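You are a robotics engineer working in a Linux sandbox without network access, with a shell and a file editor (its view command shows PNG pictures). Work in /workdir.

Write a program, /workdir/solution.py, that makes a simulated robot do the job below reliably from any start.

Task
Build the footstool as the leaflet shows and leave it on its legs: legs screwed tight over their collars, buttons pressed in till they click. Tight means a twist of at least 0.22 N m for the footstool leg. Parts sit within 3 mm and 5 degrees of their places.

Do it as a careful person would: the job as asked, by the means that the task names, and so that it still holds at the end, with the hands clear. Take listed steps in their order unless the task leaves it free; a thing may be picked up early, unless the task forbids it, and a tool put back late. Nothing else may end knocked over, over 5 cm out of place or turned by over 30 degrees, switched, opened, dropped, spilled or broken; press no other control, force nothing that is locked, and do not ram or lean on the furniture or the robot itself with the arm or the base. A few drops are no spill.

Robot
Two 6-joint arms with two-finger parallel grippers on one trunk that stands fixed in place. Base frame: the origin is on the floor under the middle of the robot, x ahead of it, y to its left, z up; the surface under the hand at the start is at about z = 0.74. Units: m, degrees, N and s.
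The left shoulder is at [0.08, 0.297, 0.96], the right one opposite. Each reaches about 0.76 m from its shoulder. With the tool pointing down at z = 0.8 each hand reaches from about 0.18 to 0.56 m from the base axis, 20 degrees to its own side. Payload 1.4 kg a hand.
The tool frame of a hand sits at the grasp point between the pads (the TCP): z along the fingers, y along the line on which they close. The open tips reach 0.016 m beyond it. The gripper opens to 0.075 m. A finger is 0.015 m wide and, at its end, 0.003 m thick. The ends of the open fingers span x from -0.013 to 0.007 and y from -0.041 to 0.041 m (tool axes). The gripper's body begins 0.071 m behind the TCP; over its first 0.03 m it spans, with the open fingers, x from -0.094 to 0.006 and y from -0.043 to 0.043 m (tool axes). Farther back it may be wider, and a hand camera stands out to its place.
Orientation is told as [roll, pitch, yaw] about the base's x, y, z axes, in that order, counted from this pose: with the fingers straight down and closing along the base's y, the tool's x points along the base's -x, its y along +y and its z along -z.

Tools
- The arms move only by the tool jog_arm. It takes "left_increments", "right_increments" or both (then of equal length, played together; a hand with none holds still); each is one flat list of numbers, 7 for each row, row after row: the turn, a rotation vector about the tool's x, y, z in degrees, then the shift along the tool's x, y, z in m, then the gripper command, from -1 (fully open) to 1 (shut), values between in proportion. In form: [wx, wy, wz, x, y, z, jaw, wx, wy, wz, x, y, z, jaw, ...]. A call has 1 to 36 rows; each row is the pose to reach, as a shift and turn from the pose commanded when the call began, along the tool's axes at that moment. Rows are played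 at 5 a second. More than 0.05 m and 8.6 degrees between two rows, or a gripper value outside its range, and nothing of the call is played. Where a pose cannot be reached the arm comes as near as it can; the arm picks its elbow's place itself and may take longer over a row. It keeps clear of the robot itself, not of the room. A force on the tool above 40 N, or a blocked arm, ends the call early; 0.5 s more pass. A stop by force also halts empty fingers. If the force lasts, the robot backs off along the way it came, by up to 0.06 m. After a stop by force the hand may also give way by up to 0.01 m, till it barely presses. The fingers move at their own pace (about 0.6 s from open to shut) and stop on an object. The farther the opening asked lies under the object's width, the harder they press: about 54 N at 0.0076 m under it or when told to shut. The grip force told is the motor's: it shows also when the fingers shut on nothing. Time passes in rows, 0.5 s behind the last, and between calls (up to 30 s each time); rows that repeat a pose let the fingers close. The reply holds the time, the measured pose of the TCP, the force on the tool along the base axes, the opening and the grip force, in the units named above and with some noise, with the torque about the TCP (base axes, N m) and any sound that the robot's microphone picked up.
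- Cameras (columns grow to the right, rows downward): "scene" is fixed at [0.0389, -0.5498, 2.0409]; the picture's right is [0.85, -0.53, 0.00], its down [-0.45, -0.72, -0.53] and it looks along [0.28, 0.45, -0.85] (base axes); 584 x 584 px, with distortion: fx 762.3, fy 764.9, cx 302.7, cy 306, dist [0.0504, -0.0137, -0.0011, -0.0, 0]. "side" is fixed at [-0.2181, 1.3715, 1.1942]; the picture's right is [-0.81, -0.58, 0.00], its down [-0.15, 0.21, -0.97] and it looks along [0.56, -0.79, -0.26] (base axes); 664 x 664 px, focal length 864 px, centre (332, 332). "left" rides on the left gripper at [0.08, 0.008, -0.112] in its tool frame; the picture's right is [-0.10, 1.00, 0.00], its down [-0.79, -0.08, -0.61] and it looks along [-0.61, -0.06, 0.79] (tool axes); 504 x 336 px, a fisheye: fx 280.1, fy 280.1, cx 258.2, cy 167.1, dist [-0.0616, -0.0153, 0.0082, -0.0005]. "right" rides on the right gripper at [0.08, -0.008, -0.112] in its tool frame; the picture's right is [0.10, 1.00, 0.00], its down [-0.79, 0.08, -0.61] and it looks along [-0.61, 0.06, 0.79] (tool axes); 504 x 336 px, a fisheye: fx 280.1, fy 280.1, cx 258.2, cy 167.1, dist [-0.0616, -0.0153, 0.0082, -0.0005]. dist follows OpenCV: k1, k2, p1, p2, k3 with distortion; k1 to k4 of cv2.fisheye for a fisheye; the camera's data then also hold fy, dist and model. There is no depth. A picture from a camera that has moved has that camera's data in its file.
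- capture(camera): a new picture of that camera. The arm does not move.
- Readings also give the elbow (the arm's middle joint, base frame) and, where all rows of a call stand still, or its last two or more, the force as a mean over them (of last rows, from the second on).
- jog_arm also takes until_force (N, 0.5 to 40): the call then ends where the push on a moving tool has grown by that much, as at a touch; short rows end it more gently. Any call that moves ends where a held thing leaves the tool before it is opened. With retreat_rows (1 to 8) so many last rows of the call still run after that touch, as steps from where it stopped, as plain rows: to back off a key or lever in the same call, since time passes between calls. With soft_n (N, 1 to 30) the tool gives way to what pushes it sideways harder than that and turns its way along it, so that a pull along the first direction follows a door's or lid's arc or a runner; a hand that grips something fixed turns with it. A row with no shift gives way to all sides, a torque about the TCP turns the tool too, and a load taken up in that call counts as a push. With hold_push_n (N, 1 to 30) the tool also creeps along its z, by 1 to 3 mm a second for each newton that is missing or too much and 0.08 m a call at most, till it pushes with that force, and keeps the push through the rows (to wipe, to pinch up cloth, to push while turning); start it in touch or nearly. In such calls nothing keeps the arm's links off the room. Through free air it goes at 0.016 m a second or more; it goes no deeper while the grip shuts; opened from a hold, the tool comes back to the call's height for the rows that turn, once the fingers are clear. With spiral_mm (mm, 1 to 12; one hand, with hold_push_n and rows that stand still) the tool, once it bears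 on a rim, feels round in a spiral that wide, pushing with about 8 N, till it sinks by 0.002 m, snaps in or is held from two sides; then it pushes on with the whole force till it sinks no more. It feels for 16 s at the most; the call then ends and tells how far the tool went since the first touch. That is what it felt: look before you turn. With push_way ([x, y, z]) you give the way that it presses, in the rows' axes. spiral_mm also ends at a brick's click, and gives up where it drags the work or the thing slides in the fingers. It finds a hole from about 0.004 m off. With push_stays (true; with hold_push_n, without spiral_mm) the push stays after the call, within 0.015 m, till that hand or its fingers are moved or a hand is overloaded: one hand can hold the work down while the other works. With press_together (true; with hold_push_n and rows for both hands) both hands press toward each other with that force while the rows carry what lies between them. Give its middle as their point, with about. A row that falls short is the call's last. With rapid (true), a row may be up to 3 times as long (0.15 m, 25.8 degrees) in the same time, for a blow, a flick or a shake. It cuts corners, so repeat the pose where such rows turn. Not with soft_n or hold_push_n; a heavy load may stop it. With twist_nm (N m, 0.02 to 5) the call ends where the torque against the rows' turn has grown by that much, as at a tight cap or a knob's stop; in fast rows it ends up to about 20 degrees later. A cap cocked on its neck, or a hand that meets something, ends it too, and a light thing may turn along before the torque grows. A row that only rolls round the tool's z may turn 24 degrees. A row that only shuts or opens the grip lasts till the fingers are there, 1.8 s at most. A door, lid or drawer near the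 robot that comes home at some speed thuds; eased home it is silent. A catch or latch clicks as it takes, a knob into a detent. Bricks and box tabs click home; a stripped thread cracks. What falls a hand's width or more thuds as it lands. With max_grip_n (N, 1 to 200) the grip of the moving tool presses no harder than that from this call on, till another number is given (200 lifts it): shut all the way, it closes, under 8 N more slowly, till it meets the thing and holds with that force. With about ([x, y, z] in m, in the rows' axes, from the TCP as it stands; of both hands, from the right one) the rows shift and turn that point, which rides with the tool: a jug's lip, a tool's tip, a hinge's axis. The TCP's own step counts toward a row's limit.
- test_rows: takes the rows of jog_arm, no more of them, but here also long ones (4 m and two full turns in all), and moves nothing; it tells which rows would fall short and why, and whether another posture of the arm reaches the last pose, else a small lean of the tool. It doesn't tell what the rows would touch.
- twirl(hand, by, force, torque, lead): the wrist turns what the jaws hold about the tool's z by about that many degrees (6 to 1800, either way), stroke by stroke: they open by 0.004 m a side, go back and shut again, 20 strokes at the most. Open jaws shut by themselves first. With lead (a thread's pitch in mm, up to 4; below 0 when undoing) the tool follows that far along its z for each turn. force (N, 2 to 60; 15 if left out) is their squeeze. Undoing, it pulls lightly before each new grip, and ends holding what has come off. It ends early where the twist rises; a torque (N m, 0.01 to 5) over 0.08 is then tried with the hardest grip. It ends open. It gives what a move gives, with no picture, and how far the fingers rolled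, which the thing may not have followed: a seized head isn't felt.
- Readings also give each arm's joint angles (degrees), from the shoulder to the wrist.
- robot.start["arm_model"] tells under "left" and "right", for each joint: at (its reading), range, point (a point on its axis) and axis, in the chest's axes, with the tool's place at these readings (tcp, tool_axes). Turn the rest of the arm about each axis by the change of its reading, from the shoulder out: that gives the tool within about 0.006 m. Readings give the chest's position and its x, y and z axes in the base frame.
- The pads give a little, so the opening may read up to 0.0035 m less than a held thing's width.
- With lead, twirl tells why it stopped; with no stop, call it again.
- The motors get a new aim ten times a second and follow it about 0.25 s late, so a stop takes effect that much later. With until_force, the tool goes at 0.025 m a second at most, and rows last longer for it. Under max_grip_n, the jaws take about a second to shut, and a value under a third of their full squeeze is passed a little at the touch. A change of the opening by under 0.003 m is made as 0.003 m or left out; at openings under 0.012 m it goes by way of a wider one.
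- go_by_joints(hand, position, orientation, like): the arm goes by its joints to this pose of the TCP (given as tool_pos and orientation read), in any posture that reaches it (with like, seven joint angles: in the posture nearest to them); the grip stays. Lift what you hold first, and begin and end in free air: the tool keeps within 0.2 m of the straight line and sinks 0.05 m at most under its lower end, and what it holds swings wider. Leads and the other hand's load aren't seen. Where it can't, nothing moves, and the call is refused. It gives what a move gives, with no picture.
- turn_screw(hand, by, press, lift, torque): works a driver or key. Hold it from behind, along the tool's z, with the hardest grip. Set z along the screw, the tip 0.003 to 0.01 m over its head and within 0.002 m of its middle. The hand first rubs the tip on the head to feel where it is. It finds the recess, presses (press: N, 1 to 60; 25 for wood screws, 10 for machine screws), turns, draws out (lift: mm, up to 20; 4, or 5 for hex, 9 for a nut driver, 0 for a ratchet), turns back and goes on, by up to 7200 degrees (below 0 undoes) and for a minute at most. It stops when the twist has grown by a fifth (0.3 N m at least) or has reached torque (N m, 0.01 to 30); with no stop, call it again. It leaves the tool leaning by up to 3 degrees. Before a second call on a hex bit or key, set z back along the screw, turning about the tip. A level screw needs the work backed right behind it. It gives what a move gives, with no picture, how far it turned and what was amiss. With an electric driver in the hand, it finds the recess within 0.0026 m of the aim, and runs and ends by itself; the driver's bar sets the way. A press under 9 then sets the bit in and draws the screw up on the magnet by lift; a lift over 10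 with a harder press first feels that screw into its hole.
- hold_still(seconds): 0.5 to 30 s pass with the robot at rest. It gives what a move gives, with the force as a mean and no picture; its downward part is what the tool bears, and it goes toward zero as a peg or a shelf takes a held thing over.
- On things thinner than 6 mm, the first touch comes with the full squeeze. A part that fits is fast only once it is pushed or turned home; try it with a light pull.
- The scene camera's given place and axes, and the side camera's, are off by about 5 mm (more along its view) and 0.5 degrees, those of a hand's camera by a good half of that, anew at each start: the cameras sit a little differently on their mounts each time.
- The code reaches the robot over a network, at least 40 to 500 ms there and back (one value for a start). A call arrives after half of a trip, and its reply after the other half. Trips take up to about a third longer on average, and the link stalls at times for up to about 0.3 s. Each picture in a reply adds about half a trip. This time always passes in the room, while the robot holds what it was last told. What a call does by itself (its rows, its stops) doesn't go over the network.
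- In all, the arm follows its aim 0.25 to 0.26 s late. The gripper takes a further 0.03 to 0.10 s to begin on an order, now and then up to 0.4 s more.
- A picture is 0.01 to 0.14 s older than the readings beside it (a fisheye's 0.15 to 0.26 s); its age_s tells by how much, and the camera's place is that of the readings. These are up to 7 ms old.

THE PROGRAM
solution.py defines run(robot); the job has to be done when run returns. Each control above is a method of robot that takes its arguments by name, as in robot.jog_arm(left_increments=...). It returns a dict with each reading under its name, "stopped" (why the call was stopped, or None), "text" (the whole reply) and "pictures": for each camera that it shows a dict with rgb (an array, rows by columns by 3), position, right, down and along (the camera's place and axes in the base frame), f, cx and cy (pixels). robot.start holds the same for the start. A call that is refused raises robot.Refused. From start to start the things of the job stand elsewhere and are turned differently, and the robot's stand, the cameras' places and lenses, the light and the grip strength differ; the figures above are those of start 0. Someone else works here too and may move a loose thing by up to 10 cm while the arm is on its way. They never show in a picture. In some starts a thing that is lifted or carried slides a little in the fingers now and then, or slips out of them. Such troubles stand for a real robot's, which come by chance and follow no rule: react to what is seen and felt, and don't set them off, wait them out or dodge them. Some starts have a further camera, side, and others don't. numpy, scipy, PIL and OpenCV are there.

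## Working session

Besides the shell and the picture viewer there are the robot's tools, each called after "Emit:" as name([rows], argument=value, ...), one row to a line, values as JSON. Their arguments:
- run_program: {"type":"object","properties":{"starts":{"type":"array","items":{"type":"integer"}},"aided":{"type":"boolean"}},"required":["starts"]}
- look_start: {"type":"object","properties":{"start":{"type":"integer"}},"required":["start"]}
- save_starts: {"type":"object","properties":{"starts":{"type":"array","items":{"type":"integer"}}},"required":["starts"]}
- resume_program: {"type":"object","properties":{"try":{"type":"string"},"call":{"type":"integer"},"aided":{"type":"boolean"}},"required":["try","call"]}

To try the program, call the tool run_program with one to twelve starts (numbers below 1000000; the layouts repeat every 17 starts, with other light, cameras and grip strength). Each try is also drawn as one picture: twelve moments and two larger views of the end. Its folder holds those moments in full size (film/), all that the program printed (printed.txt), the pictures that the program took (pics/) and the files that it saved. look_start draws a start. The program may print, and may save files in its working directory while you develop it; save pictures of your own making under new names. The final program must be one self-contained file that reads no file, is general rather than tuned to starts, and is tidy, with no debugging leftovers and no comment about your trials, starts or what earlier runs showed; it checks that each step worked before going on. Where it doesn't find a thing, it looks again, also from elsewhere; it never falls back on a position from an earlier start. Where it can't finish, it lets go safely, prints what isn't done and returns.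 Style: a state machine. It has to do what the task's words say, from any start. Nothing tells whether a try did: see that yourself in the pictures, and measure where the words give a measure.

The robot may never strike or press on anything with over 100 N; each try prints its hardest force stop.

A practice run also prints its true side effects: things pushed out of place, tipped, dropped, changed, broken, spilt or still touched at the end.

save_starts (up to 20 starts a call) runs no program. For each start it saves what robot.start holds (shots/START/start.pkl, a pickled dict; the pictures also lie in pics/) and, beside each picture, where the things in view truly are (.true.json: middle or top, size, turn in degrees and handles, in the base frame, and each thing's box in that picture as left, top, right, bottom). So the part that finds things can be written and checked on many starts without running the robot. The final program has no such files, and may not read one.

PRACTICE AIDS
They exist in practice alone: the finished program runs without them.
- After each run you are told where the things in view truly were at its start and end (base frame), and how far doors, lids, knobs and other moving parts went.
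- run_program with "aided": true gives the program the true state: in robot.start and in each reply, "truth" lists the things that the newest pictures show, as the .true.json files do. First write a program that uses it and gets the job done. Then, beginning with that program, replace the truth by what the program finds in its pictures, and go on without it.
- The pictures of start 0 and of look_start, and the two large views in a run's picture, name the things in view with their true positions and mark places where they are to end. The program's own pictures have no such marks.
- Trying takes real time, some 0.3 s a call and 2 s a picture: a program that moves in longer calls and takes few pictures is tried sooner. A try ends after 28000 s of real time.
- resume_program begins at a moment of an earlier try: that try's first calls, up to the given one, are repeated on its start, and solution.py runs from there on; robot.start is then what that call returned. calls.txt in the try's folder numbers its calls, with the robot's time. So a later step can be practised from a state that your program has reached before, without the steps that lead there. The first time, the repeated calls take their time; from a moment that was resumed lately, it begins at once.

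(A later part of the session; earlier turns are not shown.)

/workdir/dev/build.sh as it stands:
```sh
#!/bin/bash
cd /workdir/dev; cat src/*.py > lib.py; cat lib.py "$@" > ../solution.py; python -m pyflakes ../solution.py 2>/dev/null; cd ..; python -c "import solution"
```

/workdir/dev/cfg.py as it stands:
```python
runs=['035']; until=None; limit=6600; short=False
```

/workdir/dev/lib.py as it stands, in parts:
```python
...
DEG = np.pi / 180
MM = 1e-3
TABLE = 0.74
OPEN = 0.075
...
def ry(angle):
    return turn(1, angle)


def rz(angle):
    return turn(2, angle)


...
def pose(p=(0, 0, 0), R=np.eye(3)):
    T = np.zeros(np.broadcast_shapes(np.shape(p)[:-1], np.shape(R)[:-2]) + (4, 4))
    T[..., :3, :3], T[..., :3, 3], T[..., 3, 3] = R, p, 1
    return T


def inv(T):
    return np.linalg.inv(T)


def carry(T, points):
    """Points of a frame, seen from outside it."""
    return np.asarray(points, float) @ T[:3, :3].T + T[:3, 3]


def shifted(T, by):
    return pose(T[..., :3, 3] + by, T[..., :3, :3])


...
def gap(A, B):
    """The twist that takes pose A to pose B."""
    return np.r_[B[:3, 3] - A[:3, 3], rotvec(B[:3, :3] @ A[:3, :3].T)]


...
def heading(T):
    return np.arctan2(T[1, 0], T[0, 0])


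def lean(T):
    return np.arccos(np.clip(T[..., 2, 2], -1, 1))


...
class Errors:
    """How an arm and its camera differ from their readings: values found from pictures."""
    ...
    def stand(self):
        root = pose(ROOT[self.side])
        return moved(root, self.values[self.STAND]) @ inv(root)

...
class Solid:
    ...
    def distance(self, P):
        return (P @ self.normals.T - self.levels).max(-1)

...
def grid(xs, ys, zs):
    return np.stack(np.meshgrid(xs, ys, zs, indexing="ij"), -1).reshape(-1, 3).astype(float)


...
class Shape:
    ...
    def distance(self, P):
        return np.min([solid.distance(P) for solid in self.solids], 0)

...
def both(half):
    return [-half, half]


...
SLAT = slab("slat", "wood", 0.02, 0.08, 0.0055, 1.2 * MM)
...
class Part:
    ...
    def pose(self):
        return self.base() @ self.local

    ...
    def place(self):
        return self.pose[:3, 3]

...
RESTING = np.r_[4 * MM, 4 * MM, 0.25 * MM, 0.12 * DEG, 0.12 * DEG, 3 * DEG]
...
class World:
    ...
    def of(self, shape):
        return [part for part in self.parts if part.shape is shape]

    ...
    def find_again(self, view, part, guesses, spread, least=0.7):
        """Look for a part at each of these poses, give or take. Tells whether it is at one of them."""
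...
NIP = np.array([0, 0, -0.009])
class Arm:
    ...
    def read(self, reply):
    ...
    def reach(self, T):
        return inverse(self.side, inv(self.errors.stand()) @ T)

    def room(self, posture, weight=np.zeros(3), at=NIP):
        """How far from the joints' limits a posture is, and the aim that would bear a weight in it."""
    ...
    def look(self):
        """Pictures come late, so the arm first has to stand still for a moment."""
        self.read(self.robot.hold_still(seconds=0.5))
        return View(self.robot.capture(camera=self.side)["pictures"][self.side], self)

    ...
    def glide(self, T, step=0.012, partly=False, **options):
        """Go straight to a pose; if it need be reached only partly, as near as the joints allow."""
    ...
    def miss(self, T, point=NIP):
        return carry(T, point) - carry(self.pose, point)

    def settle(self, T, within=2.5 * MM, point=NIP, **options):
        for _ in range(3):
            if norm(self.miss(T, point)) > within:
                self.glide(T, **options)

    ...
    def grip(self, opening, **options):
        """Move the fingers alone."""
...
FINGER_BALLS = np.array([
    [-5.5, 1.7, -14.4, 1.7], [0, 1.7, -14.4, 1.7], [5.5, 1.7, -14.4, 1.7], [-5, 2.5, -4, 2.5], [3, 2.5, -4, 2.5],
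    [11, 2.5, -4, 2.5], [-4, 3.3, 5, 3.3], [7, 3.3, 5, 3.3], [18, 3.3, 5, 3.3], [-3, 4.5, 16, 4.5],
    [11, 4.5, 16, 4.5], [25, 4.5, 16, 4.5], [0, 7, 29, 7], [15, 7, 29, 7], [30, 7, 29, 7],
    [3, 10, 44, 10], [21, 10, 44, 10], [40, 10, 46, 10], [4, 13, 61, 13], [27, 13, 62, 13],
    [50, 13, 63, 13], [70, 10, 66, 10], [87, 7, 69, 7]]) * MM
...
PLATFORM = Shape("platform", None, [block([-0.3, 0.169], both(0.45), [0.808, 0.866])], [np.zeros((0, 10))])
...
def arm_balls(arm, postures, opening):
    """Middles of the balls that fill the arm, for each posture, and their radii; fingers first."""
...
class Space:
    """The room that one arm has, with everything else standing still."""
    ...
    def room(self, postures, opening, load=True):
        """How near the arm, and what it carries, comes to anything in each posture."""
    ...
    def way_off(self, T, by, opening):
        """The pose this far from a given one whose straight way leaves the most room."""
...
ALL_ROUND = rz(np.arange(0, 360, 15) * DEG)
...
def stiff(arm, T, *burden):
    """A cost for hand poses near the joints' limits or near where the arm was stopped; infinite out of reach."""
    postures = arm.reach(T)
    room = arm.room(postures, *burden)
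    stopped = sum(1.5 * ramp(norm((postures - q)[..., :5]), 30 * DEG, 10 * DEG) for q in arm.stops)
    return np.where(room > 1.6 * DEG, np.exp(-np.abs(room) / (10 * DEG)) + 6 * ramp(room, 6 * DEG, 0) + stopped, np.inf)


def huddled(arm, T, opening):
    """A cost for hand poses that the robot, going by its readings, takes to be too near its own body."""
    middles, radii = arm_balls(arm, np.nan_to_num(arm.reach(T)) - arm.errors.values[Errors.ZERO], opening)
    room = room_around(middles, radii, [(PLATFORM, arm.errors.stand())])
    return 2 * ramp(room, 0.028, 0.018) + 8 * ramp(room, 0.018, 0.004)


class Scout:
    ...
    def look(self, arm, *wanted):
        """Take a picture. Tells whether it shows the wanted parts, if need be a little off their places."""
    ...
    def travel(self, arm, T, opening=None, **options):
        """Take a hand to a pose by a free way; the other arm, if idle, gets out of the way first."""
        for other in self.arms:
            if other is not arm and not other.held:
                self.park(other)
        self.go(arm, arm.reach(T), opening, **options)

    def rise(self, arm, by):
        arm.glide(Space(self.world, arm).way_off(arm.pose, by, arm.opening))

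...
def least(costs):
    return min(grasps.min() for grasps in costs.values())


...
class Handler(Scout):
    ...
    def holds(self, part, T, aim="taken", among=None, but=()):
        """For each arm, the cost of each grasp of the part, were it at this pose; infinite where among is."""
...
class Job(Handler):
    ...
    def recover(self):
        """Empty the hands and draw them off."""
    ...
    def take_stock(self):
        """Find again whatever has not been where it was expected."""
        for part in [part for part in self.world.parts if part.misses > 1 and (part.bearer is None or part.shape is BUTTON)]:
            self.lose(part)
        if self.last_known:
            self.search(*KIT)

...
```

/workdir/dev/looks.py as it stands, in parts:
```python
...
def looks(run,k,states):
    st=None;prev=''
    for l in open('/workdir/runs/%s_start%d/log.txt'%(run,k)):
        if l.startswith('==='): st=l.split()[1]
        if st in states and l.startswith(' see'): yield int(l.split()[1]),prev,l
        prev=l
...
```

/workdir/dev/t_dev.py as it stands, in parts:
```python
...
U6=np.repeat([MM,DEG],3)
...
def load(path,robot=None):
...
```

```bash
cd /workdir/dev; cat looks.py; grep -n "SLAT =" -B2 -A6 src/05_parts.py; sed -n '/^class Solid/,/^def block/p' src/05_parts.py | head -60; sed -n '/^class Shape/,/^[A-Z]/p' src/05_parts.py; cat src/30_world.py
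```

```text
exec(open('/workdir/dev/jobs.py').read())
def looks(run,k,states):
    st=None;prev=''
    for l in open('/workdir/runs/%s_start%d/log.txt'%(run,k)):
        if l.startswith('==='): st=l.split()[1]
        if st in states and l.startswith(' see'): yield int(l.split()[1]),prev,l
        prev=l
def look_job(run,k,n): return revive('/workdir/runs/%s_start%d/look%03d.pkl'%(run,k,n))
198-
199-FRAME = frame_shape()
200:SLAT = slab("slat", "wood", 0.02, 0.08, 0.0055, 1.2 * MM)
201-PAD = pad_shape()
202-RACK = slab("button rack", "walnut", 0.0512, 0.0997, 0.009, 1.2 * MM)
203-COLLAR = Shape("collar", "brass", [cone(-0.004, 0.004, 0.021, 0.021)],
204-               [rim(0.0211, 0.004, Z), rim(0.0211, -0.004, -Z)],
205-               blurred=[rim(0.0211, 0.004, Z), rim(0.0211, 0.004, -Z)])
206-LEG = Shape("leg", "wood", [cone(-0.065, 0.065, 0.02, 0.0125)],
class Solid:
    """A convex body, given by its faces and a ball that holds it."""

    def __init__(self, corners, normals):
        self.corners = np.asarray(corners, float)
        self.normals = unit(np.asarray(normals, float))
        self.levels = (self.corners @ self.normals.T).max(0)
        self.middle = self.corners.mean(0)
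        self.radius = norm(self.corners - self.middle).max()

    def distance(self, P):
        return (P @ self.normals.T - self.levels).max(-1)

    def hides(self, eye, P, margin):
        """Whether the lines from the eye to the points pass through the body."""
        start = self.normals @ eye - self.levels - margin
        slope = (P - eye) @ self.normals.T
        at = -start / np.where(np.abs(slope) < 1e-9, 1e-9, slope)
        enter = np.where(slope <= -1e-9, at, 0).max(-1)
        leave = np.where(slope > -1e-9, at, 1).min(-1)
        return np.maximum(enter, 0) < np.minimum(leave, 1 - (2 * MM + 3 * max(margin, 0)) / norm(P - eye))


def ring(count):
    angle = (np.arange(count) + 0.5) * 2 * np.pi / count
    return np.stack([np.cos(angle), np.sin(angle), np.zeros(count)], 1)


def grid(xs, ys, zs):
    return np.stack(np.meshgrid(xs, ys, zs, indexing="ij"), -1).reshape(-1, 3).astype(float)


def block(xs, ys, zs):
class Shape:
    """What a kind of part looks like and what room it takes."""

    def __init__(self, name, colour, solids, edges, holes=(), taper=None, blurred=None):
        self.name, self.colour, self.solids, self.edges = name, colour, solids, np.vstack(edges)
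        self.holes = np.array(holes, float).reshape(-1, 3)
        self.taper, self.blurred = taper, blurred
        self.corners = np.vstack([solid.corners for solid in solids])
        self.radius = norm(self.corners).max()
        self.foot = self.corners[:, 2].min() * Z
        self.skin = self.skin_points()

    def skin_points(self):
        """A few points along the edges and sides, to stand for the part while it is carried."""
        P, a, b, rounding = np.split(self.edges, [3, 6, 9], 1)
        P = P + (a + b) * rounding
        if self.taper:
            low, high, r_low, r_high = self.taper
            return np.vstack(np.linspace(ring(8) * r_low + low * Z, ring(8) * r_high + high * Z, 6))
        return P[::3]

    def hull(self):
        """The convex body within the shape's rounded edges."""
        P, a, b, rounding = np.split(self.edges, [3, 6, 9], 1)
        ways = unit(np.array([a, b, a + b]))
        return Solid(np.vstack(P + ways * rounding), np.unique(np.vstack(ways), axis=0))

    def distance(self, P):
        return np.min([solid.distance(P) for solid in self.solids], 0)

    def outline(self, eye):
        """The edge points that face an eye, the way across each edge, and which lie on the contour."""
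        # Where a disc's side is only a few pixels wide, the disc looks thinner than it is.
        thin = self.blurred and norm(eye[:2]) / norm(eye) ** 2 < 3.0
        P, a, b, rounding = np.split(np.vstack(self.blurred) if thin else self.edges, [3, 6, 9], 1)
        sight = unit(eye - P)
        front_a, front_b = np.sum(a * sight, 1), np.sum(b * sight, 1)
        contour = (front_a > 0) != (front_b > 0)
        crease = (np.minimum(front_a, front_b) > 0.2) & (rounding[:, 0] < 1.5 * MM)
        out = unit(cross(cross(a, b), sight))
        out *= np.sign(np.sum(out * (a + b), 1))[:, None]
        shown = contour | crease
        P = P + np.where(contour[:, None], out, unit(a + b)) * rounding
        P, out, contour = P[shown], out[shown], contour[shown]
        if self.taper:
            low, high, r_low, r_high = self.taper
            slope = (r_high - r_low) / (high - low)
            k = (r_low + slope * (eye[2] - low)) / (norm(eye[:2]) + 1e-9)
            if abs(k) < 0.9:
                z = np.linspace(low, high, 41)[1::2, None]
                for angle in np.arctan2(eye[1], eye[0]) + np.arccos(k) * np.array([1, -1]):
                    way = rz(angle)[:, 0]
                    P = np.vstack([P, way * (r_low + slope * (z - low)) + z * Z])
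                    out = np.vstack([out, np.tile(unit(way - slope * Z), (len(z), 1))])
                    contour = np.r_[contour, np.ones(len(z), bool)]
        return P, out, contour


class Assembly(Shape):
    """A shape with others fixed to it, each at its pose."""

    def __init__(self, name, main, pieces):
        self.pieces = [(main, np.eye(4))] + pieces
        solids = [Solid(carry(T, solid.corners), solid.normals @ T[:3, :3].T)
                  for shape, T in self.pieces for solid in shape.solids if solid.radius > 0.02]
        super().__init__(name, main.colour, solids, [main.edges], main.holes)

    def skin_points(self):
        return np.vstack([carry(T, shape.skin) for shape, T in self.pieces])[::2]

    def outline(self, eye):
        rows = []
        for shape, T in self.pieces:
            P, out, contour = shape.outline(carry(inv(T), eye))
            rows.append((carry(T, P), out @ T[:3, :3].T, contour))
        return [np.concatenate(column) for column in zip(*rows)]


def both(half):
    return [-half, half]


# The frame's own z points up when the stool stands on its legs.
FRAME_HALF = 0.0125


# ---------------------------------------------------------------- what is known of the table

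# The kinds of things, in the order in which a picture is searched for them, and how many there are at first.
KIT = {FRAME: 1, STOOL: 0, FOOTSTOOL: 0, RACK: 1, SLAT: 2, PAD: 1, LEG: 4, BUTTON: 8, COLLAR: 4}
RESTING = np.r_[4 * MM, 4 * MM, 0.25 * MM, 0.12 * DEG, 0.12 * DEG, 3 * DEG]
SEATED = np.r_[[0.6 * MM] * 3, [0.6 * DEG] * 3]
SKEWED = np.r_[5 * MM, 2 * MM, 5 * MM, [10 * DEG] * 3]
END_FOR_END = rz(np.array([0, np.pi]))


class World:
    """The parts, where they are believed to be, and how sure that is."""

    def __init__(self, arms):
        self.arms, self.parts, self.belief = arms, [], Belief()
        self.table, self.kit, self.stranded, self.tried_holes = None, dict(KIT), [], set()
        self.fixtures, self.unsafe = [(PLATFORM, np.eye(4))], {}

    def enter(self, errors):
        """Start an arm's estimate: amid its room, the fingertips lie near where they are read."""
        self.belief.forget(errors, errors.spread)
        middle = np.array([0.42, 0.26 * SIDE[errors.side], 0.88])
        posture = inverse(errors.side, pose(middle)), np.zeros(6)
        H = self.belief.effects([(errors, errors.hand_effects(middle, *posture)[:3])])
        self.belief.update(H / (2 * MM), (middle - errors.hand(*posture)[:3, 3]) / (2 * MM))

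    def add(self, shape, T, spread=RESTING):
        """Enter a part. If it is one that was lost from sight, what it bore comes back with it."""
        part = Part(shape, T)
        self.parts.append(part)
        self.belief.forget(part, spread)
        self.unsafe.pop(shape, None)
        for rider in [rider for rider in self.stranded if rider.bearer.shape is shape]:
            part.local = T @ pose(R=END_FOR_END[int(T[:3, 0] @ rider.bearer.pose[:3, 0] < 0)])
            rider.bearer = part
            self.stranded.remove(rider)
            self.parts.append(rider)
            self.belief.forget(rider, SEATED)
        return part

    def remove(self, gone):
        self.parts = [part for part in self.parts if part not in gone]
        self.belief.drop(gone)

    def lose(self, part):
        """Strike a part out. Till a large one is found again, the room where it may lie is kept clear of."""
        part.local, part.bearer = part.pose, None
        reach, height = part.shape.radius + 0.02, min(1.25 * np.ptp(part.shape.corners[:, 2]), 0.205)
        if part.shape.radius > 0.15:
            self.unsafe[part.shape] = obstacle(cone(0, TABLE + height, reach, reach, part.place * [1, 1, 0]))
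        self.stranded += self.family(part)
        self.remove([part] + self.family(part))

    def unite(self, part, shape):
        """From now on a part and all that it is joined to count as one, of this shape."""
        pieces = [part.bearer or part] + self.family(part.bearer or part)
        for piece in pieces:
            self.kit[piece.shape] -= 1
        self.put(part, None, part.pose, np.minimum(RESTING, 2 * SEATED))
        self.remove(set(pieces) - {part})
        part.shape = shape
        self.kit[shape] += 1

    def doubt(self, part, spread):
        """The part may have shifted and turned by this much: along the base's axes, or a hand's and about its nip."""
        held = part.bearer in self.arms
        A = lever(part.local[:3, 3] - NIP) if held else np.kron(np.eye(2), part.base()[:3, :3].T)
        self.belief.blur(part, A @ np.diag(spread ** 2) @ A.T)

    def of(self, shape):
        return [part for part in self.parts if part.shape is shape]

    def missing(self, shape):
        return self.kit[shape] - sum(part.shape is shape for part in self.parts + self.stranded)

    def fitted(self, shape):
        return [part for part in self.of(shape) if isinstance(part.bearer, Part)]

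    def open_seats(self, shape):
        return [seat for seat in SEATS[shape]
                if all(norm(part.local[:3, 3] - seat[:3, 3]) > 0.02 for part in self.fitted(shape))]

    def bodies(self, *but):
        return [(part.shape, part.pose) for part in self.parts if part not in but]

    def family(self, item):
        """The parts that a hand or a part bears, and those that they bear."""
        borne = [part for part in self.parts if part.bearer is item]
        return borne + [more for part in borne for more in self.family(part)]

    def put(self, part, bearer, T, spread):
        """From now on the part is at this pose, give or take, and goes along with its bearer."""
        part.bearer = bearer
        part.local = inv(part.base()) @ T
        self.belief.forget(part, np.zeros(6))
        self.doubt(part, spread)

    def effects(self, item, point):
        """How the values of the belief move a part or a hand, as a twist about a point."""
        if item is None:
            return []
        if isinstance(item, Arm):
            return [(item.errors, item.errors.hand_effects(point, item.q, item.slack, item.load_torques()))]
        own = lever(point - item.place) @ np.kron(np.eye(2), item.base()[:3, :3])
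        return [(item, own)] + self.effects(item.bearer, point)

    def seen_from(self, view, part):
        own = (view.arm.errors, -lever(part.place - view.pose[:3, 3]) @ view.effects)
        return self.belief.effects([own] + self.effects(part, part.place))

    def observe(self, view):
        """Correct the belief by a picture, and note in the view which parts it shows and which it should."""
        self.belief.enter_posture(view)
        view.traces = {}  # DEV
        for part in sorted(self.parts, key=lambda part: (part.bearer in self.arms, list(KIT).index(part.shape))):
            self.match(view, part)

    def find_again(self, view, part, guesses, spread, least=0.7):
        """Look for a part at each of these poses, give or take. Tells whether it is at one of them."""
        others, best = self.bodies(part, *self.family(part)) + self.fixtures, None
        for T in guesses:
            trace = Trace(view, part.shape, T, others)
            if trace.share > 0.3 and trace.fit(np.diag(spread ** 2)) and trace.match > (best.match if best else least):
                best = trace
        if best:
            self.put(part, part.bearer, moved(best.start, best.twist), spread)
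        return bool(best) and self.match(view, part)

    def covers_hole(self, view, button):
        """Whether the picture shows that the hole under a button is covered."""
        pad = button.bearer
        off, covered = eyelet(view, pad.pose, np.r_[button.local[:2, 3], PAD_HALF]) if pad in view.seen else (None, False)
        if covered:
            button.misses, view.seen[button] = 0, 1.0
        elif off is not None:
            button.misses += 1
            view.missed.add(button)
        return covered

    def find_seated(self, view):
        """Enter a missing button where the picture shows a hole covered that one has been brought to."""
        for stool in view.seen.keys() & self.of(FOOTSTOOL):
            for seat in self.open_seats(BUTTON):
                hole = (*seat[:2, 3], PAD_HALF)
                if self.missing(BUTTON) and hole[:2] in self.tried_holes and eyelet(view, stool.pose, np.array(hole))[1]:
                    self.tried_holes.remove(hole[:2])
                    self.put(self.add(BUTTON, seat), stool, stool.pose @ seat, SEATED)

    def match(self, view, part):
        """Correct the belief by one part's outline, if the picture shows it about where it is expected."""
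        view.locate()
        distance = norm(part.place - view.pose[:3, 3]) - part.shape.radius
        if distance > 0.55:
            return False
        if part.shape is BUTTON and isinstance(part.bearer, Part):
            return self.covers_hole(view, part)
        large = part.shape.radius > 0.1
        trace = Trace(view, part.shape, part.pose, self.bodies(part) + self.fixtures)
        if trace.contour.sum() < 8 or trace.share < 0.3 and not large:
            return False
        H, P = self.seen_from(view, part), self.belief.P.copy()
        fits = trace.fit(2 * H @ P @ H.T)
        if trace.match < 0.85 and part.bearer in self.arms and part.shape in (PAD, SLAT):
            self.doubt(part, SKEWED)
            other = Trace(view, part.shape, part.pose, trace.others)
            if other.fit(2 * H @ self.belief.P @ H.T, from_afar=True) and other.match > max(trace.match + 0.05, 0.75):
                trace, fits, P = other, True, self.belief.P
            self.belief.P = P
        view.traces[part] = trace  # DEV
        trace.ok = False  # DEV
        if fits:
            S = trace.rows @ H @ P @ H.T @ trace.rows.T + np.eye(6)
            trace.surprise = trace.misfit @ np.linalg.solve(S, trace.misfit)
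            if trace.surprise < 60:
                self.belief.update(trace.rows @ H, trace.misfit)
                view.locate()
                part.misses = 0
                view.seen[part] = trace.match
                view.missed.discard(part)
                trace.ok = True  # DEV
                return True
        view.missed.add(part)
        part.misses += bool(trace.share > (0.3 if large else 0.7) and distance < 0.36 and trace.bare > 0.4)
        return False
```

```bash
cd /workdir/dev; cat jobs.py | head -40; cat > thook.py <<'E'
exec(open('/workdir/dev/looks.py').read())
import sys,time
P=builtins.print
def explore(job,part):
    P('slat',part.place,heading(part.pose)/DEG,'as is',least(job.holds(part,part.pose)),'table',job.world.table.distance(part.place))
    R=np.vstack([ALL_ROUND@ry(p)@rz(r) for p,r,_ in grid([20,30,40,50,60],np.arange(0,360,30),[0])*DEG])
    tips=grid(both(.007),both(.003),[-.016])@R.transpose(0,2,1)
    n=part.pose[:3,0]*np.sign(part.pose[0,0]); al=part.pose[:3,1]*np.sign(part.pose[1,1])
    for along in (-.07,-.035,0,.035,.07):
        T=pose(part.place*[1,1,0]+along*al-.02*n+(TABLE+.003-tips[...,2].min(1))[:,None]*Z,R)
        # back off till clear of the part
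        fb=np.vstack([FINGER_BALLS[:9],FINGER_BALLS[:9]*[1,-1,1,1]])
        M=fb[:,:3]@R.transpose(0,2,1)+T[:,None,:3,3]
        low=M[...,2]-fb[:,3]<TABLE+.013
        back=np.where(low,(M-part.place)@n+.02+fb[:,3],-1).max(1)+.003
        T=shifted(T,-back[:,None]*n)
        for arm in job.arms:
            sp=Space(job.world,arm,[part],alone=True); c=np.zeros(len(T)); parts=[]
            for S in (T,shifted(T,.013*Z),shifted(T,.02*n),shifted(T,.045*n)):
                st,hu=stiff(arm,S),huddled(arm,S,0.); parts.append((st,hu))
                c=np.maximum(c,np.where(sp.room(arm.reach(S),0.)>1*MM,st+hu,np.inf))
            i=c.argmin()
            if np.isfinite(c[i]): P('  along',along,arm.side,'cost %.1f n %d'%(c[i],np.isfinite(c).sum()),'z axis',T[i,:3,2],'x',T[i,:3,0],'hud %.1f'%max(p[1][i] for p in parts))
for a in sys.argv[1:]:
    run,k,n=a.split(':'); job,state=load(glob.glob('/workdir/runs/%s_start%s/state_%s_*'%(run,k,n))[0])
    for p in job.world.of(SLAT): explore(job,p)
E
ls ../runs/034_start45/state_* | sed 's/.*state_//' | sort -n | head -5; python thook.py 035:81:97 035:81:55
```

```text
# post-survey jobs of all 17 layouts
import sys,os; sys.path.insert(0,'/workdir/dev')
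os.chdir('/tmp')
exec(open('/workdir/dev/lib.py').read()); exec(open('/workdir/dev/t_dev.py').read()); print=builtins.print
def job_of(k,legs=False):
    j=load('/workdir/dev/jobs/%d.pkl'%k); w=j.world
    w.fixtures[1:]=[obstacle(prism(s.corners,TABLE,TABLE+.3,Z+.3*X)) for s,_ in w.fixtures[1:]]
    if legs:
        for sh in (COLLAR,LEG):
            for p,s in zip(w.of(sh),SEATS[sh]): w.put(p,j.frame,j.frame.pose@s,SEATED); p.fast=True
        w.unite(j.frame,STOOL)
    return j
def plan_view(j,extra=(),hands=(),z=330):
    im=np.full((int(.85*z),int(1.45*z),3),255,np.uint8)
    def px(P): return np.int32(np.c_[(.9-P[:,1])*z,(.88-P[:,0])*z])
    def body(sh,T,c,t=1):
        for s in sh.solids: cv2.polylines(im,[cv2.convexHull(px(carry(T,s.corners)))],True,c,t)
    cv2.polylines(im,[cv2.convexHull(px(j.world.table.corners))],True,(200,150,100))
    for sh,T in j.world.bodies()+j.world.fixtures: body(sh,T,(0,0,0) if sh not in (FRAME,LEG,COLLAR) else (170,170,170))
    for sh,T,c in extra: body(sh,T,c)
    for T,c in hands: cv2.arrowedLine(im,*map(tuple,px(carry(T,[.166*Z,0*Z]))),c,2,tipLength=.2); cv2.circle(im,tuple(px(carry(T,[[-.08,0,.112]]))[0]),3,c,-1)
    for r in ROOT.values(): cv2.circle(im,tuple(px(r[None])[0]),6,(0,0,0))
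    return im
def sheet(ims,cols=4):
    ims=list(ims)
    while len(ims)%cols: ims.append(ims[0]*0)
    cv2.imwrite('/workdir/view/a.png',np.vstack([np.hstack(ims[i:i+cols]) for i in range(0,len(ims),cols)]))
1_1.3.pkl
55_118.0.pkl
79_158.2.pkl
104_205.9.pkl
120_244.7.pkl
slat [ 0.18 -0.    0.75] 4.5309095690586005 as is inf table -0.051440355862404
  along -0.07 right cost 9.4 n 5 z axis [ 0.74 -0.2   0.64] x [ 0.26  0.97 -0.  ] hud 9.4
  along -0.07 left cost 10.1 n 2 z axis [0.74 0.2  0.64] x [ 0.26 -0.97  0.  ] hud 9.9
  along -0.035 left cost 10.1 n 1 z axis [0.74 0.2  0.64] x [ 0.26 -0.97  0.  ] hud 10.0
  along 0 left cost 10.3 n 1 z axis [0.77 0.   0.64] x [-0. -1.  0.] hud 10.0
slat [0.2  0.26 0.75] -0.18115892193108105 as is inf table -0.06417322270607187
  along -0.07 left cost 10.0 n 3 z axis [0.5  0.   0.87] x [-0. -1.  0.] hud 10.0
  along -0.035 left cost 2.2 n 21 z axis [0.87 0.   0.5 ] x [ 0.  1. -0.] hud 2.0
  along 0 left cost 6.5 n 20 z axis [0.64 0.   0.77] x [-0. -1.  0.] hud 6.4
  along 0.035 left cost 6.0 n 21 z axis [0.77 0.   0.64] x [-0. -1.  0.] hud 5.9
  along 0.07 left cost 7.6 n 14 z axis [ 0.56 -0.32  0.77] x [0.1  0.94 0.32] hud 7.5
slat [ 0.18 -0.    0.75] 4.543116058224333 as is inf table -0.0509532416908956
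  along -0.07 right cost 10.0 n 2 z axis [ 0.66 -0.38  0.64] x [0.15 0.91 0.38] hud 10.0
```

```bash
cd /workdir/dev; cat > x_drag.py <<'E'


def experiment(job,state):
    P=builtins.print
    job.recover(); job.take_stock()
    w=job.world; part=min(w.of(SLAT),key=lambda p:abs(p.place[1])); arm=job.arms[0]
    for pitch,roll,opening,force in ((25,0,0,3),(25,0,0,10),(25,0,0.04,8),(40,90,0,8),(25,0,0,6)):
        R=np.vstack([ALL_ROUND@(ry(pitch*DEG))@rz(r*DEG) for r in {roll,-roll}])
        top=np.r_[part.place[:2],TABLE+.011]; stroke=0.03*X
        hands=pose(top+.008*X+0.016*R[:,:,2],R); costs=lean(hands); space=Space(w,arm,[part],alone=True)
        for T in (hands,shifted(hands,stroke),shifted(hands,.015*Z)):
            costs=costs+np.where(space.room(arm.reach(T),opening)>2*MM,stiff(arm,T)+huddled(arm,T,opening),np.inf)
        if not np.isfinite(costs.min()): P('no pose',pitch,roll); continue
        hand=hands[costs.argmin()]; before=part.pose
        P('try',pitch,roll,opening,force,'cost %.1f'%costs.min(),hand[:3,2],part.place)
        try:
            job.travel(arm,Space(w,arm).way_off(shifted(hand,.01*Z),.03,opening),opening)
            job.look(arm,part)
            arm.glide(shifted(hand,8*MM*Z),.006); arm.settle(shifted(hand,8*MM*Z),1.5*MM); P(' above',arm.miss(hand)/MM,arm.force)
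            arm.burden_at=NIP
            for s in (0,.33,.67,1):
                T=shifted(hand,-MM*Z+s*stroke); arm.glide(T,.004,burden=force*Z,free=False,partly=True)
                P(' s',s,arm.miss(T)/MM,arm.force,arm.torque)
            job.look(arm)
            arm.glide(shifted(arm.pose,.015*Z),burden=np.zeros(3),partly=True)
            job.rise(arm,.03); arm.grip(OPEN/2); job.look(arm)
            ok=w.find_again(job.view,part,[shifted(before,s*stroke) for s in np.linspace(0,1,5)],2*RESTING)
            P(' moved',ok,gap(before,part.pose)/U6)
        except Trouble as t: P('trouble',t)
        if part.place[0]>.24: break
E
bash build.sh t_dev.py x_drag.py
```

```text
(no output)
```

Emit:
resume_program(try="035_start81", call=97, aided=true)

```text
start 81: the program ran to its end; ended at 344 s after 104 calls; force stops 0; side effects: none; picture: runs/036_start81/film.png
truly, at the start (base frame, m): footstool frame middle [0.392, 0.124, 0.762], turned -172.0 degrees; leg collar middle [0.561, -0.112, 0.744], turned -125.0 degrees; leg collar middle [0.445, -0.132, 0.744], turned 86.0 degrees; leg collar middle [0.443, -0.377, 0.744], turned -114.0 degrees; leg collar middle [0.43, -0.287, 0.744], turned 134.0 degrees; footstool slat middle [0.2, 0.263, 0.746], turned 0.0 degrees; footstool slat middle [0.18, -0.002, 0.746], turned 5.0 degrees; footstool pad middle [0.393, 0.492, 0.767], turned -79.0 degrees; footstool leg middle [0.439, -0.061, 0.805], turned -133.0 degrees; footstool leg middle [0.539, -0.044, 0.805], turned -85.0 degrees; footstool leg middle [0.485, -0.197, 0.805], turned -50.0 degrees; footstool leg middle [0.252, -0.382, 0.805], turned -57.0 degrees; footstool button middle [0.366, -0.24, 0.751], turned 74.0 degrees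; footstool button middle [0.359, -0.052, 0.751], turned -127.0 degrees; footstool button middle [0.363, -0.155, 0.751], turned -53.0 degrees; footstool button middle [0.182, -0.126, 0.751], turned -39.0 degrees
truly, at the end (base frame, m): footstool frame middle [0.401, 0.127, 0.762], turned -170.0 degrees; leg collar middle [0.561, -0.112, 0.744], turned -125.0 degrees; leg collar middle [0.445, -0.132, 0.744], turned 86.0 degrees; leg collar middle [0.443, -0.377, 0.744], turned -114.0 degrees; leg collar middle [0.43, -0.287, 0.744], turned 134.0 degrees; footstool slat middle [0.175, 0.186, 0.746], turned 0.0 degrees; footstool slat middle [0.194, -0.003, 0.746], turned 4.0 degrees; footstool pad middle [0.393, 0.492, 0.767], turned -79.0 degrees; footstool leg middle [0.439, -0.061, 0.805], turned -133.0 degrees; footstool leg middle [0.539, -0.044, 0.805], turned -85.0 degrees; footstool leg middle [0.485, -0.197, 0.805], turned -50.0 degrees; footstool leg middle [0.252, -0.382, 0.805], turned -57.0 degrees; footstool button middle [0.366, -0.24, 0.751], turned 74.0 degrees; footstool button middle [0.364, -0.376, 0.748], turned -140.0 degrees; footstool button middle [0.363, -0.155, 0.751], turned -53.0 degrees; footstool button middle [0.182, -0.126, 0.751], turned -39.0 degrees
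resumed /workdir/runs/035_start81/state_97_190.9.pkl 0.0029
try 25 0 0 3 cost 1.4 [0.42 0.   0.91] [ 0.18 -0.    0.75]
 above [-0.1   0.08 -7.31] [ 2.7  3.3 -1.4]
 s 0 [-0.87 -1.85 -4.58] [ 0.  -0.9  6.3] [-0.03 -0.04  0.04]
 s 0.33 [ 8.22 -0.95 -4.27] [-3.  -2.7  5.5] [ 0.   -0.06 -0.02]
 s 0.67 [ 3.48  0.65 -0.91] [-3.  -0.2  4.3] [-0.05  0.06 -0.02]
 s 1 [4.84 1.57 2.25] [-5.2 -2.2  3.1] [ 0.04 -0.11 -0.04]
 moved True [ 4.19  0.72  0.69  0.12 -0.   -0.28]
try 25 0 0 10 cost 0.9 [0.42 0.   0.91] [ 0.18 -0.    0.75]
 above [-1.23 -0.65 -8.49] [ 1.4 -0.8  1.4]
 s 0 [-2.22 -3.27 -4.85] [ 0.3 -0.9 15.1] [-0.03 -0.06  0.05]
 s 0.33 [ 6.53 -2.6  -5.08] [-4.4 -0.9 12.9] [ 0.   -0.05 -0.07]
 s 0.67 [-2.91 -2.45  1.42] [-3.8 -1.5 10.9] [ 0.13 -0.4  -0.07]
 s 1 [ 6.14 -0.91  0.44] [-6.2 -2.5 11. ] [ 0.12 -0.47  0.01]
 moved True [ 3.56  0.13  0.39 -0.09 -0.02  0.04]
try 25 0 0.04 8 cost 2.7 [ 0.37 -0.21  0.91] [ 0.19 -0.    0.75]
 above [ 0.63  0.4  -6.9 ] [0.  0.5 2. ]
 s 0 [ 1.2   0.81 -4.61] [-1.8 -1.2 12.4] [-0.23  0.09  0.02]
 s 0.33 [ 9.99  1.23 -3.79] [-4.4 -0.1 10. ] [-0.13  0.07 -0.09]
 s 0.67 [15.27  2.69 -3.67] [-6.  -0.6  9.1] [-0.13  0.16 -0.1 ]
 s 1 [18.02  4.08 -3.54] [-4.5 -0.2  8.2] [-0.12  0.22 -0.06]
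 moved True [ 0.97 -0.42  0.16  0.03 -0.    0.11]
try 40 90 0 8 cost 0.9 [ 0.56 -0.32  0.77] [ 0.19 -0.    0.75]
 above [ 0.76 -0.65 -8.11] [ 0.7 -0.7  0.9]
 s 0 [ 0.84 -0.06 -3.05] [-0.2 -1.4 12.4] [0.03 0.05 0.05]
 s 0.33 [ 9.12  0.9  -3.11] [-6.  -1.7 11. ] [ 0.25 -0.42 -0.01]
 s 0.67 [15.15  2.71 -3.48] [-8.2 -2.7 11.2] [ 0.42 -0.81  0.2 ]
 s 1 [13.9   2.62 -4.05] [-8.9 -3.1 11. ] [ 0.42 -0.83  0.2 ]
 moved True [ 0.62 -0.64 -0.09 -0.2   0.11  0.14]
try 25 0 0 6 cost 1.0 [0.42 0.   0.91] [ 0.19 -0.    0.75]
 above [-0.22 -0.47 -8.11] [ 2.   2.2 -1.2]
 s 0 [ 0.09  0.65 -5.09] [-0.7 -1.3 11.7] [-0.02 -0.05  0.07]
 s 0.33 [ 9.29  1.12 -5.32] [-3.6 -1.2  9.1] [ 0.01 -0.03 -0.02]
 s 0.67 [ 6.77  2.15 -3.09] [-1.9 -1.6  8.1] [ 0.02  0.18 -0.07]
 s 1 [4.87 2.83 2.56] [-3.6 -0.5  7.2] [ 0.04 -0.29 -0.04]
 moved True [ 3.57  0.24 -0.09  0.   -0.01 -0.09]
ended None t 344.2 real 186 cpu 12
```

```bash
cd /workdir/dev; cat x_body.py | head -40; cat > thook.py <<'E'
exec(open('/workdir/dev/looks.py').read())
import sys,time
P=builtins.print
def explore(job,part):
    P('slat',part.place,heading(part.pose)/DEG,'as is',least(job.holds(part,part.pose)),'table',job.world.table.distance(part.place))
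    R=np.vstack([ALL_ROUND@ry(p)@rz(r) for p,r,_ in grid([20,30,40,50,60],np.arange(0,360,15),[0])*DEG])
    tips=grid(both(.007),both(.003),[-.016])@R.transpose(0,2,1); tip=tips[np.arange(len(R)),tips[...,2].argmin(1)]
    n=part.pose[:3,0]*np.sign(part.pose[0,0]); al=part.pose[:3,1]*np.sign(part.pose[1,1])
    for along in (-.07,-.035,0,.035,.07):
        T=pose(part.place+along*al-.026*n+.002*Z-tip,R)
        for arm in job.arms:
            sp=Space(job.world,arm,[part],alone=True); c=np.zeros(len(T)); parts=[]
            for S in (T,shifted(T,.007*Z),shifted(T,.015*n),shifted(T,.03*n)):
                st,hu=stiff(arm,S),huddled(arm,S,0.); parts.append((st,hu))
                c=np.maximum(c,np.where(sp.room(arm.reach(S),0.)>1*MM,st+hu,np.inf))
            i=c.argmin()
            if np.isfinite(c[i]):
                m,r=arm_balls(arm,arm.reach(T[[i]])-arm.errors.values[Errors.ZERO],0.); d=PLATFORM.distance(carry(inv(arm.errors.stand()),m[0]))-r
                P('  along',along,arm.side,'cost %.1f n %d'%(c[i],np.isfinite(c).sum()),'z axis',T[i,:3,2],'x',T[i,:3,0],'hud %.1f'%max(p[1][i] for p in parts),'ball',d.argmin(),'%.0f'%(d.min()*1000))
for a in sys.argv[1:]:
    run,k,n=a.split(':'); job,state=load(glob.glob('/workdir/runs/%s_start%s/state_%s_*'%(run,k,n))[0])
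    for p in job.world.of(SLAT): explore(job,p)
E
python thook.py 035:81:134 035:81:289 034:45:55
```

```text
def experiment(job,state):
    a=job.arms[0]; r=a.robot; out=[]
    a.regain_step()
    job.arms[1].swing(PARKED['left'])
    dice=np.random.default_rng(1)
    def rows(Ts):
        back=inv(forward(a.side,a.aim)); n=[]
        for T in Ts:
            s=back@T; n+=[*(rotvec(s[:3,:3])*TOOL_AXES/DEG),*(s[:3,3]*TOOL_AXES),-1]
        return [float(v) for v in n]
    while len(out)<110:
        R=rz(dice.uniform(-100,140)*DEG)@ry(dice.uniform(-30,30)*DEG); y=dice.uniform(-.6,.25); z=dice.choice([.75,.78,.81,.84,.88,.95,1.0])
        Ts=[pose([x,y,z],R) for x in np.arange(.33,.1,-.007)]
        ok=np.cumprod(joint_room(inverse(a.side,np.array(Ts)))>2*DEG).sum()
        if ok<15: continue
        t=r.test_rows(right_increments=rows(Ts[:ok]))['text']; out.append((np.array(Ts[:ok]),t))
    pickle.dump(out,open('probe.pkl','wb'))
slat [0.17 0.19 0.75] -0.4810862837939528 as is inf table -0.04081069645009999
  along -0.07 right cost 8.4 n 5 z axis [ 0.75 -0.43  0.5 ] x [0.22 0.87 0.43] hud 8.3 ball 15 11
  along -0.07 left cost 8.3 n 6 z axis [0.75 0.43 0.5 ] x [ 0.22 -0.87  0.43] hud 8.2 ball 39 10
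  along -0.035 right cost 10.1 n 2 z axis [ 0.61 -0.61  0.5 ] x [0.44 0.79 0.43] hud 10.0 ball 61 1
  along -0.035 left cost 8.6 n 5 z axis [0.74 0.2  0.64] x [ 0.26 -0.97  0.  ] hud 8.6 ball 38 9
  along 0 left cost 8.7 n 2 z axis [0.84 0.22 0.5 ] x [-0.26  0.97 -0.  ] hud 8.4 ball 54 9
  along 0.035 left cost 2.9 n 10 z axis [0.87 0.   0.5 ] x [ 0.  1. -0.] hud 2.8 ball 16 22
  along 0.07 left cost 4.1 n 19 z axis [ 0.84 -0.22  0.5 ] x [0.12 0.97 0.22] hud 3.7 ball 16 19
slat [0.17 0.18 0.75] -0.4361661338409209 as is inf table -0.040984170433218586
  along -0.07 right cost 10.1 n 3 z axis [ 0.66 -0.38  0.64] x [0.34 0.92 0.2 ] hud 10.0 ball 15 3
  along -0.07 left cost 8.1 n 8 z axis [0.75 0.43 0.5 ] x [ 0.22 -0.87  0.43] hud 8.0 ball 39 10
  along -0.035 right cost 10.1 n 3 z axis [ 0.61 -0.61  0.5 ] x [0.44 0.79 0.43] hud 10.0 ball 61 1
  along -0.035 left cost 7.8 n 13 z axis [0.75 0.43 0.5 ] x [ 0.22 -0.87  0.43] hud 7.7 ball 39 11
  along 0 right cost 10.3 n 1 z axis [ 0.66 -0.38  0.64] x [0.34 0.92 0.2 ] hud 10.0 ball 15 3
  along 0 left cost 7.6 n 14 z axis [0.75 0.43 0.5 ] x [ 0.22 -0.87  0.43] hud 7.5 ball 39 12
  along 0.035 left cost 7.9 n 10 z axis [ 0.74 -0.2   0.64] x [ 0.26  0.97 -0.  ] hud 7.3 ball 15 12
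  along 0.07 right cost 10.2 n 1 z axis [ 0.61 -0.61  0.5 ] x [0.44 0.79 0.43] hud 10.0 ball 61 0
  along 0.07 left cost 8.7 n 10 z axis [ 0.66 -0.38  0.64] x [ 0.5   0.87 -0.  ] hud 8.6 ball 61 6
slat [ 0.18 -0.    0.75] 4.73037504334354 as is inf table -0.05180057755042458
  along -0.07 right cost 2.8 n 78 z axis [0.77 0.   0.64] x [ 0.17 -0.97 -0.2 ] hud 2.5 ball 38 19
  along -0.07 left cost 3.1 n 55 z axis [0.74 0.2  0.64] x [ 0.26 -0.97  0.  ] hud 2.9 ball 38 17
  along -0.035 right cost 4.5 n 50 z axis [ 0.74 -0.2   0.64] x [ 0.26  0.97 -0.  ] hud 4.4 ball 15 16
  along -0.035 left cost 2.6 n 45 z axis [0.75 0.43 0.5 ] x [ 0.37 -0.9   0.22] hud 2.5 ball 38 21
  along 0 right cost 7.4 n 26 z axis [ 0.66 -0.38  0.64] x [0.34 0.92 0.2 ] hud 7.3 ball 15 9
  along 0 left cost 5.8 n 33 z axis [0.74 0.2  0.64] x [ 0.26 -0.97  0.  ] hud 5.7 ball 38 14
  along 0.035 right cost 10.0 n 4 z axis [ 0.56 -0.32  0.77] x [ 0.77 -0.15 -0.62] hud 10.0 ball 38 6
  along 0.035 left cost 8.5 n 6 z axis [0.77 0.   0.64] x [-0. -1.  0.] hud 8.2 ball 38 10
  along 0.07 left cost 10.0 n 2 z axis [0.66 0.38 0.64] x [ 0.15 -0.91  0.38] hud 10.0 ball 39 3
slat [0.18 0.09 0.75] 6.246120231754683 as is inf table -0.04893619706955246
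  along -0.07 right cost 1.8 n 67 z axis [ 0.84 -0.22  0.5 ] x [0.12 0.97 0.22] hud 1.5 ball 17 24
  along -0.07 left cost 0.9 n 83 z axis [0.74 0.2  0.64] x [ 0.26 -0.97  0.  ] hud 0.7 ball 35 29
  along -0.035 right cost 3.2 n 31 z axis [ 0.75 -0.43  0.5 ] x [0.37 0.9  0.22] hud 3.1 ball 18 20
  along -0.035 left cost 1.3 n 60 z axis [0.66 0.38 0.64] x [ 0.5  -0.87  0.  ] hud 1.3 ball 38 25
  along 0 right cost 9.7 n 11 z axis [ 0.74 -0.2   0.64] x [ 0.26 -0.8  -0.54] hud 8.5 ball 41 9
  along 0 left cost 2.6 n 29 z axis [0.77 0.   0.64] x [-0. -1.  0.] hud 2.3 ball 37 22
  along 0.035 left cost 4.9 n 10 z axis [0.61 0.61 0.5 ] x [ 0.44 -0.79  0.43] hud 4.9 ball 38 16
  along 0.07 left cost 6.7 n 8 z axis [ 0.74 -0.2   0.64] x [ 0.26  0.97 -0.  ] hud 6.5 ball 12 15
slat [0.18 0.32 0.75] 3.4026475762266655 as is inf table -0.03712249645776136
  along -0.07 left cost 3.3 n 34 z axis [0.74 0.2  0.64] x [ 0.26 -0.97  0.  ] hud 3.2 ball 35 21
  along -0.035 left cost 4.2 n 19 z axis [0.74 0.2  0.64] x [ 0.26 -0.97  0.  ] hud 4.1 ball 35 19
  along 0 left cost 5.0 n 9 z axis [0.74 0.2  0.64] x [ 0.26 -0.97  0.  ] hud 4.9 ball 35 18
  along 0.035 left cost 7.8 n 2 z axis [0.66 0.38 0.64] x [ 0.34 -0.92  0.2 ] hud 7.6 ball 38 12
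  along 0.07 left cost 10.2 n 1 z axis [0.74 0.2  0.64] x [ 0.09 -0.98  0.2 ] hud 8.4 ball 37 10
```

```bash
cd /workdir/dev; grep -h -B2 "^STOP.*out of reach" ../runs/035_*/log.txt ../runs/034_*/log.txt | grep -v "^--" | sed 's/approached as far as the arm can//; s/"[a-z]* joints allow.*\], *\]//' | cut -c1-250 | head -60
```

```text
stroke 836 twist 0.11 [-2.22 -1.01 -7.07] [ -0.26  -1.64 -10.59] [-5.2 -1.9 -6.4] 0.0257
 see 491 l [0.15 0.17 0.26] !rac:0.52/-1
STOP ['time: 862.8', 'left hand out of reach, : row 1 (row 1: joint 4 at its end (1 is at the shoulder); short by 0.02 m and 1.0 degrees)', "left joints allow a turn about the tool's z of: [0.0, -10.0]"] [ 16.86  52.38 -43.51  -2.9    9.68 102.5 ] [ 
=== buttons call 1235 t 2129 cpu 119
fetch button at [0.479, -0.162, 0.757] right cost 2.2 pitch 35 False
STOP ['time: 2130.1', "right hand out of reach, : row 1 (row 1: the arm can't take that pose from this posture; short by 0.018 m and 0.0 degrees)", "right joints allow a turn about the tool's z of: [120.0, -120.0]"] [ 33.54  53.4  -73.28 -10.17  -1.2
=== clear_bench call 79 t 136 cpu 14
drag slat at [0.199, 0.262, 0.746] left cost 3.5 pitch 25 [0.04 0.06 0.  ]
STOP ['time: 150.1', "left hand out of reach, : row 10 (row 10: the arm would meet the robot's body; short by 0.006 m and 1.0 degrees)", "left joints allow a turn about the tool's z of: [210.0, -40.0]"] [  0.79  16.48  45.28 -36.13   5.9   75.61] [ -
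 see 91 l [ 0.28 -0.41  0.39] 
 see 95 r [-0.9  -0.53 -0.09] 
STOP ['time: 189.9', 'right hand out of reach, : row 6 (row 6: the arm would meet the other arm; short by 0.005 m and 2.0 degrees)', "right joints allow a turn about the tool's z of: [70.0, 0.0]"] [ 85.09  40.88 -30.98 -31.27 -18.6  -42.88] [ 88.68  
  find slat tilt 0 [180.16  -2.36 745.52] match 0.82
drag slat at [0.174, 0.185, 0.746] left cost 13.6 pitch 40 [0.04 0.02 0.  ]
STOP ['time: 301.7', "left hand out of reach, : row 19 (row 19: the arm would meet the robot's body; short by 0.011 m and 9.0 degrees)", "left joints allow a turn about the tool's z of: [210.0, -30.0]"] [-26.14  24.12  31.51 -27.19  -7.2   77.19] [-1
=== clear_bench call 289 t 541 cpu 71
drag slat at [0.174, 0.185, 0.746] left cost 5.6 pitch 40 [0.06 0.04 0.  ]
STOP ['time: 552.4', "left hand out of reach, : row 10 (row 10: the arm would meet the robot's body; short by 0.005 m and 1.0 degrees)", "left joints allow a turn about the tool's z of: [60.0, -180.0]"] [-27.69  30.89  30.29 -30.82 -23.19 -56.82] [-2
=== clear_bench call 331 t 637 cpu 102
drag slat at [0.175, 0.184, 0.745] left cost 7.7 pitch 50 [0.06 0.04 0.  ]
STOP ['time: 659.0', "left hand out of reach, : row 24 (row 24: the arm would meet the robot's body; short by 0.013 m and 5.0 degrees)", "left joints allow a turn about the tool's z of: [50.0, -190.0]"] [-18.88  38.8   27.39 -24.49 -19.37 -63.99] [-2
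=== clear_bench call 372 t 744 cpu 135
drag slat at [0.177, 0.185, 0.745] left cost 8.1 pitch 25 [0.05 0.   0.  ]
STOP ['time: 760.9', "left hand out of reach, : row 12 (row 12: the arm would meet the robot's body; short by 0.004 m and 1.0 degrees)", "left joints allow a turn about the tool's z of: [170.0, -70.0]"] [-12.02  19.12  45.98 -45.8  -16.82  40.52] [-1
  find slat tilt 0 [182.2  185.35 745.5 ] match 0.93
drag slat at [0.182, 0.185, 0.745] left cost 8.1 pitch 50 [0.04 0.02 0.  ]
STOP ['time: 868.8', "left hand out of reach, : row 24 (row 24: the arm would meet the robot's body; short by 0.004 m and 2.0 degrees)", "left joints allow a turn about the tool's z of: [210.0, -30.0]"] [-27.39  43.1   20.02 -13.5    1.88  86.6 ] [-2
=== clear_bench call 431 t 904 cpu 193
drag slat at [0.186, -0.005, 0.746] left cost 28.6 pitch 40 [0.02 0.03 0.  ]
STOP ['time: 908.9', "left hand out of reach, : row 11 (row 11: the arm would meet the robot's body; short by 0.003 m and 1.0 degrees)", "left joints allow a turn about the tool's z of: [90.0, -150.0]"] [-51.91  47.02  -1.7  -27.32 -34.8  -26.89] [-5
=== clear_bench call 80 t 149 cpu 16
drag slat at [0.199, 0.262, 0.746] left cost 3.6 pitch 25 [0.04 0.06 0.  ]
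STOP ['time: 164.4', "left hand out of reach, : row 10 (row 10: the arm would meet the robot's body; short by 0.011 m and 2.0 degrees)", "left joints allow a turn about the tool's z of: [210.0, -40.0]"] [  2.6   15.61  45.4  -36.02   5.67  73.71] [ -
put down [ 2.07 -2.4   0.9  -0.51 -0.52  0.26] [-0.1 -0.5 -6.6]
let down 13 [ 1.55 -0.1   0.46 -0.65  1.1  -0.12] [-1.1  1.3  1.7]
STOP ['time: 1904.4', "left hand out of reach, : row 1 (row 1: the arm would meet the robot's body; short by 0.008 m and 1.0 degrees)", "left joints allow a turn about the tool's z of: [0.0, -140.0]", 'stops so far: 1'] [ -63.87   46.44   37.84 -168.
turn_over: the left arm was stopped: out of reach
=== turn_over call 974 t 1906 cpu 152
STOP ['time: 1909.9', "left hand out of reach, : row 2 (row 2: the arm would meet the robot's body; short by 0.012 m and 0.0 degrees)", "left joints allow a turn about the tool's z of: [0.0, -150.0]", 'stops so far: 1'] [ -65.12   46.73   37.02 -168.
```

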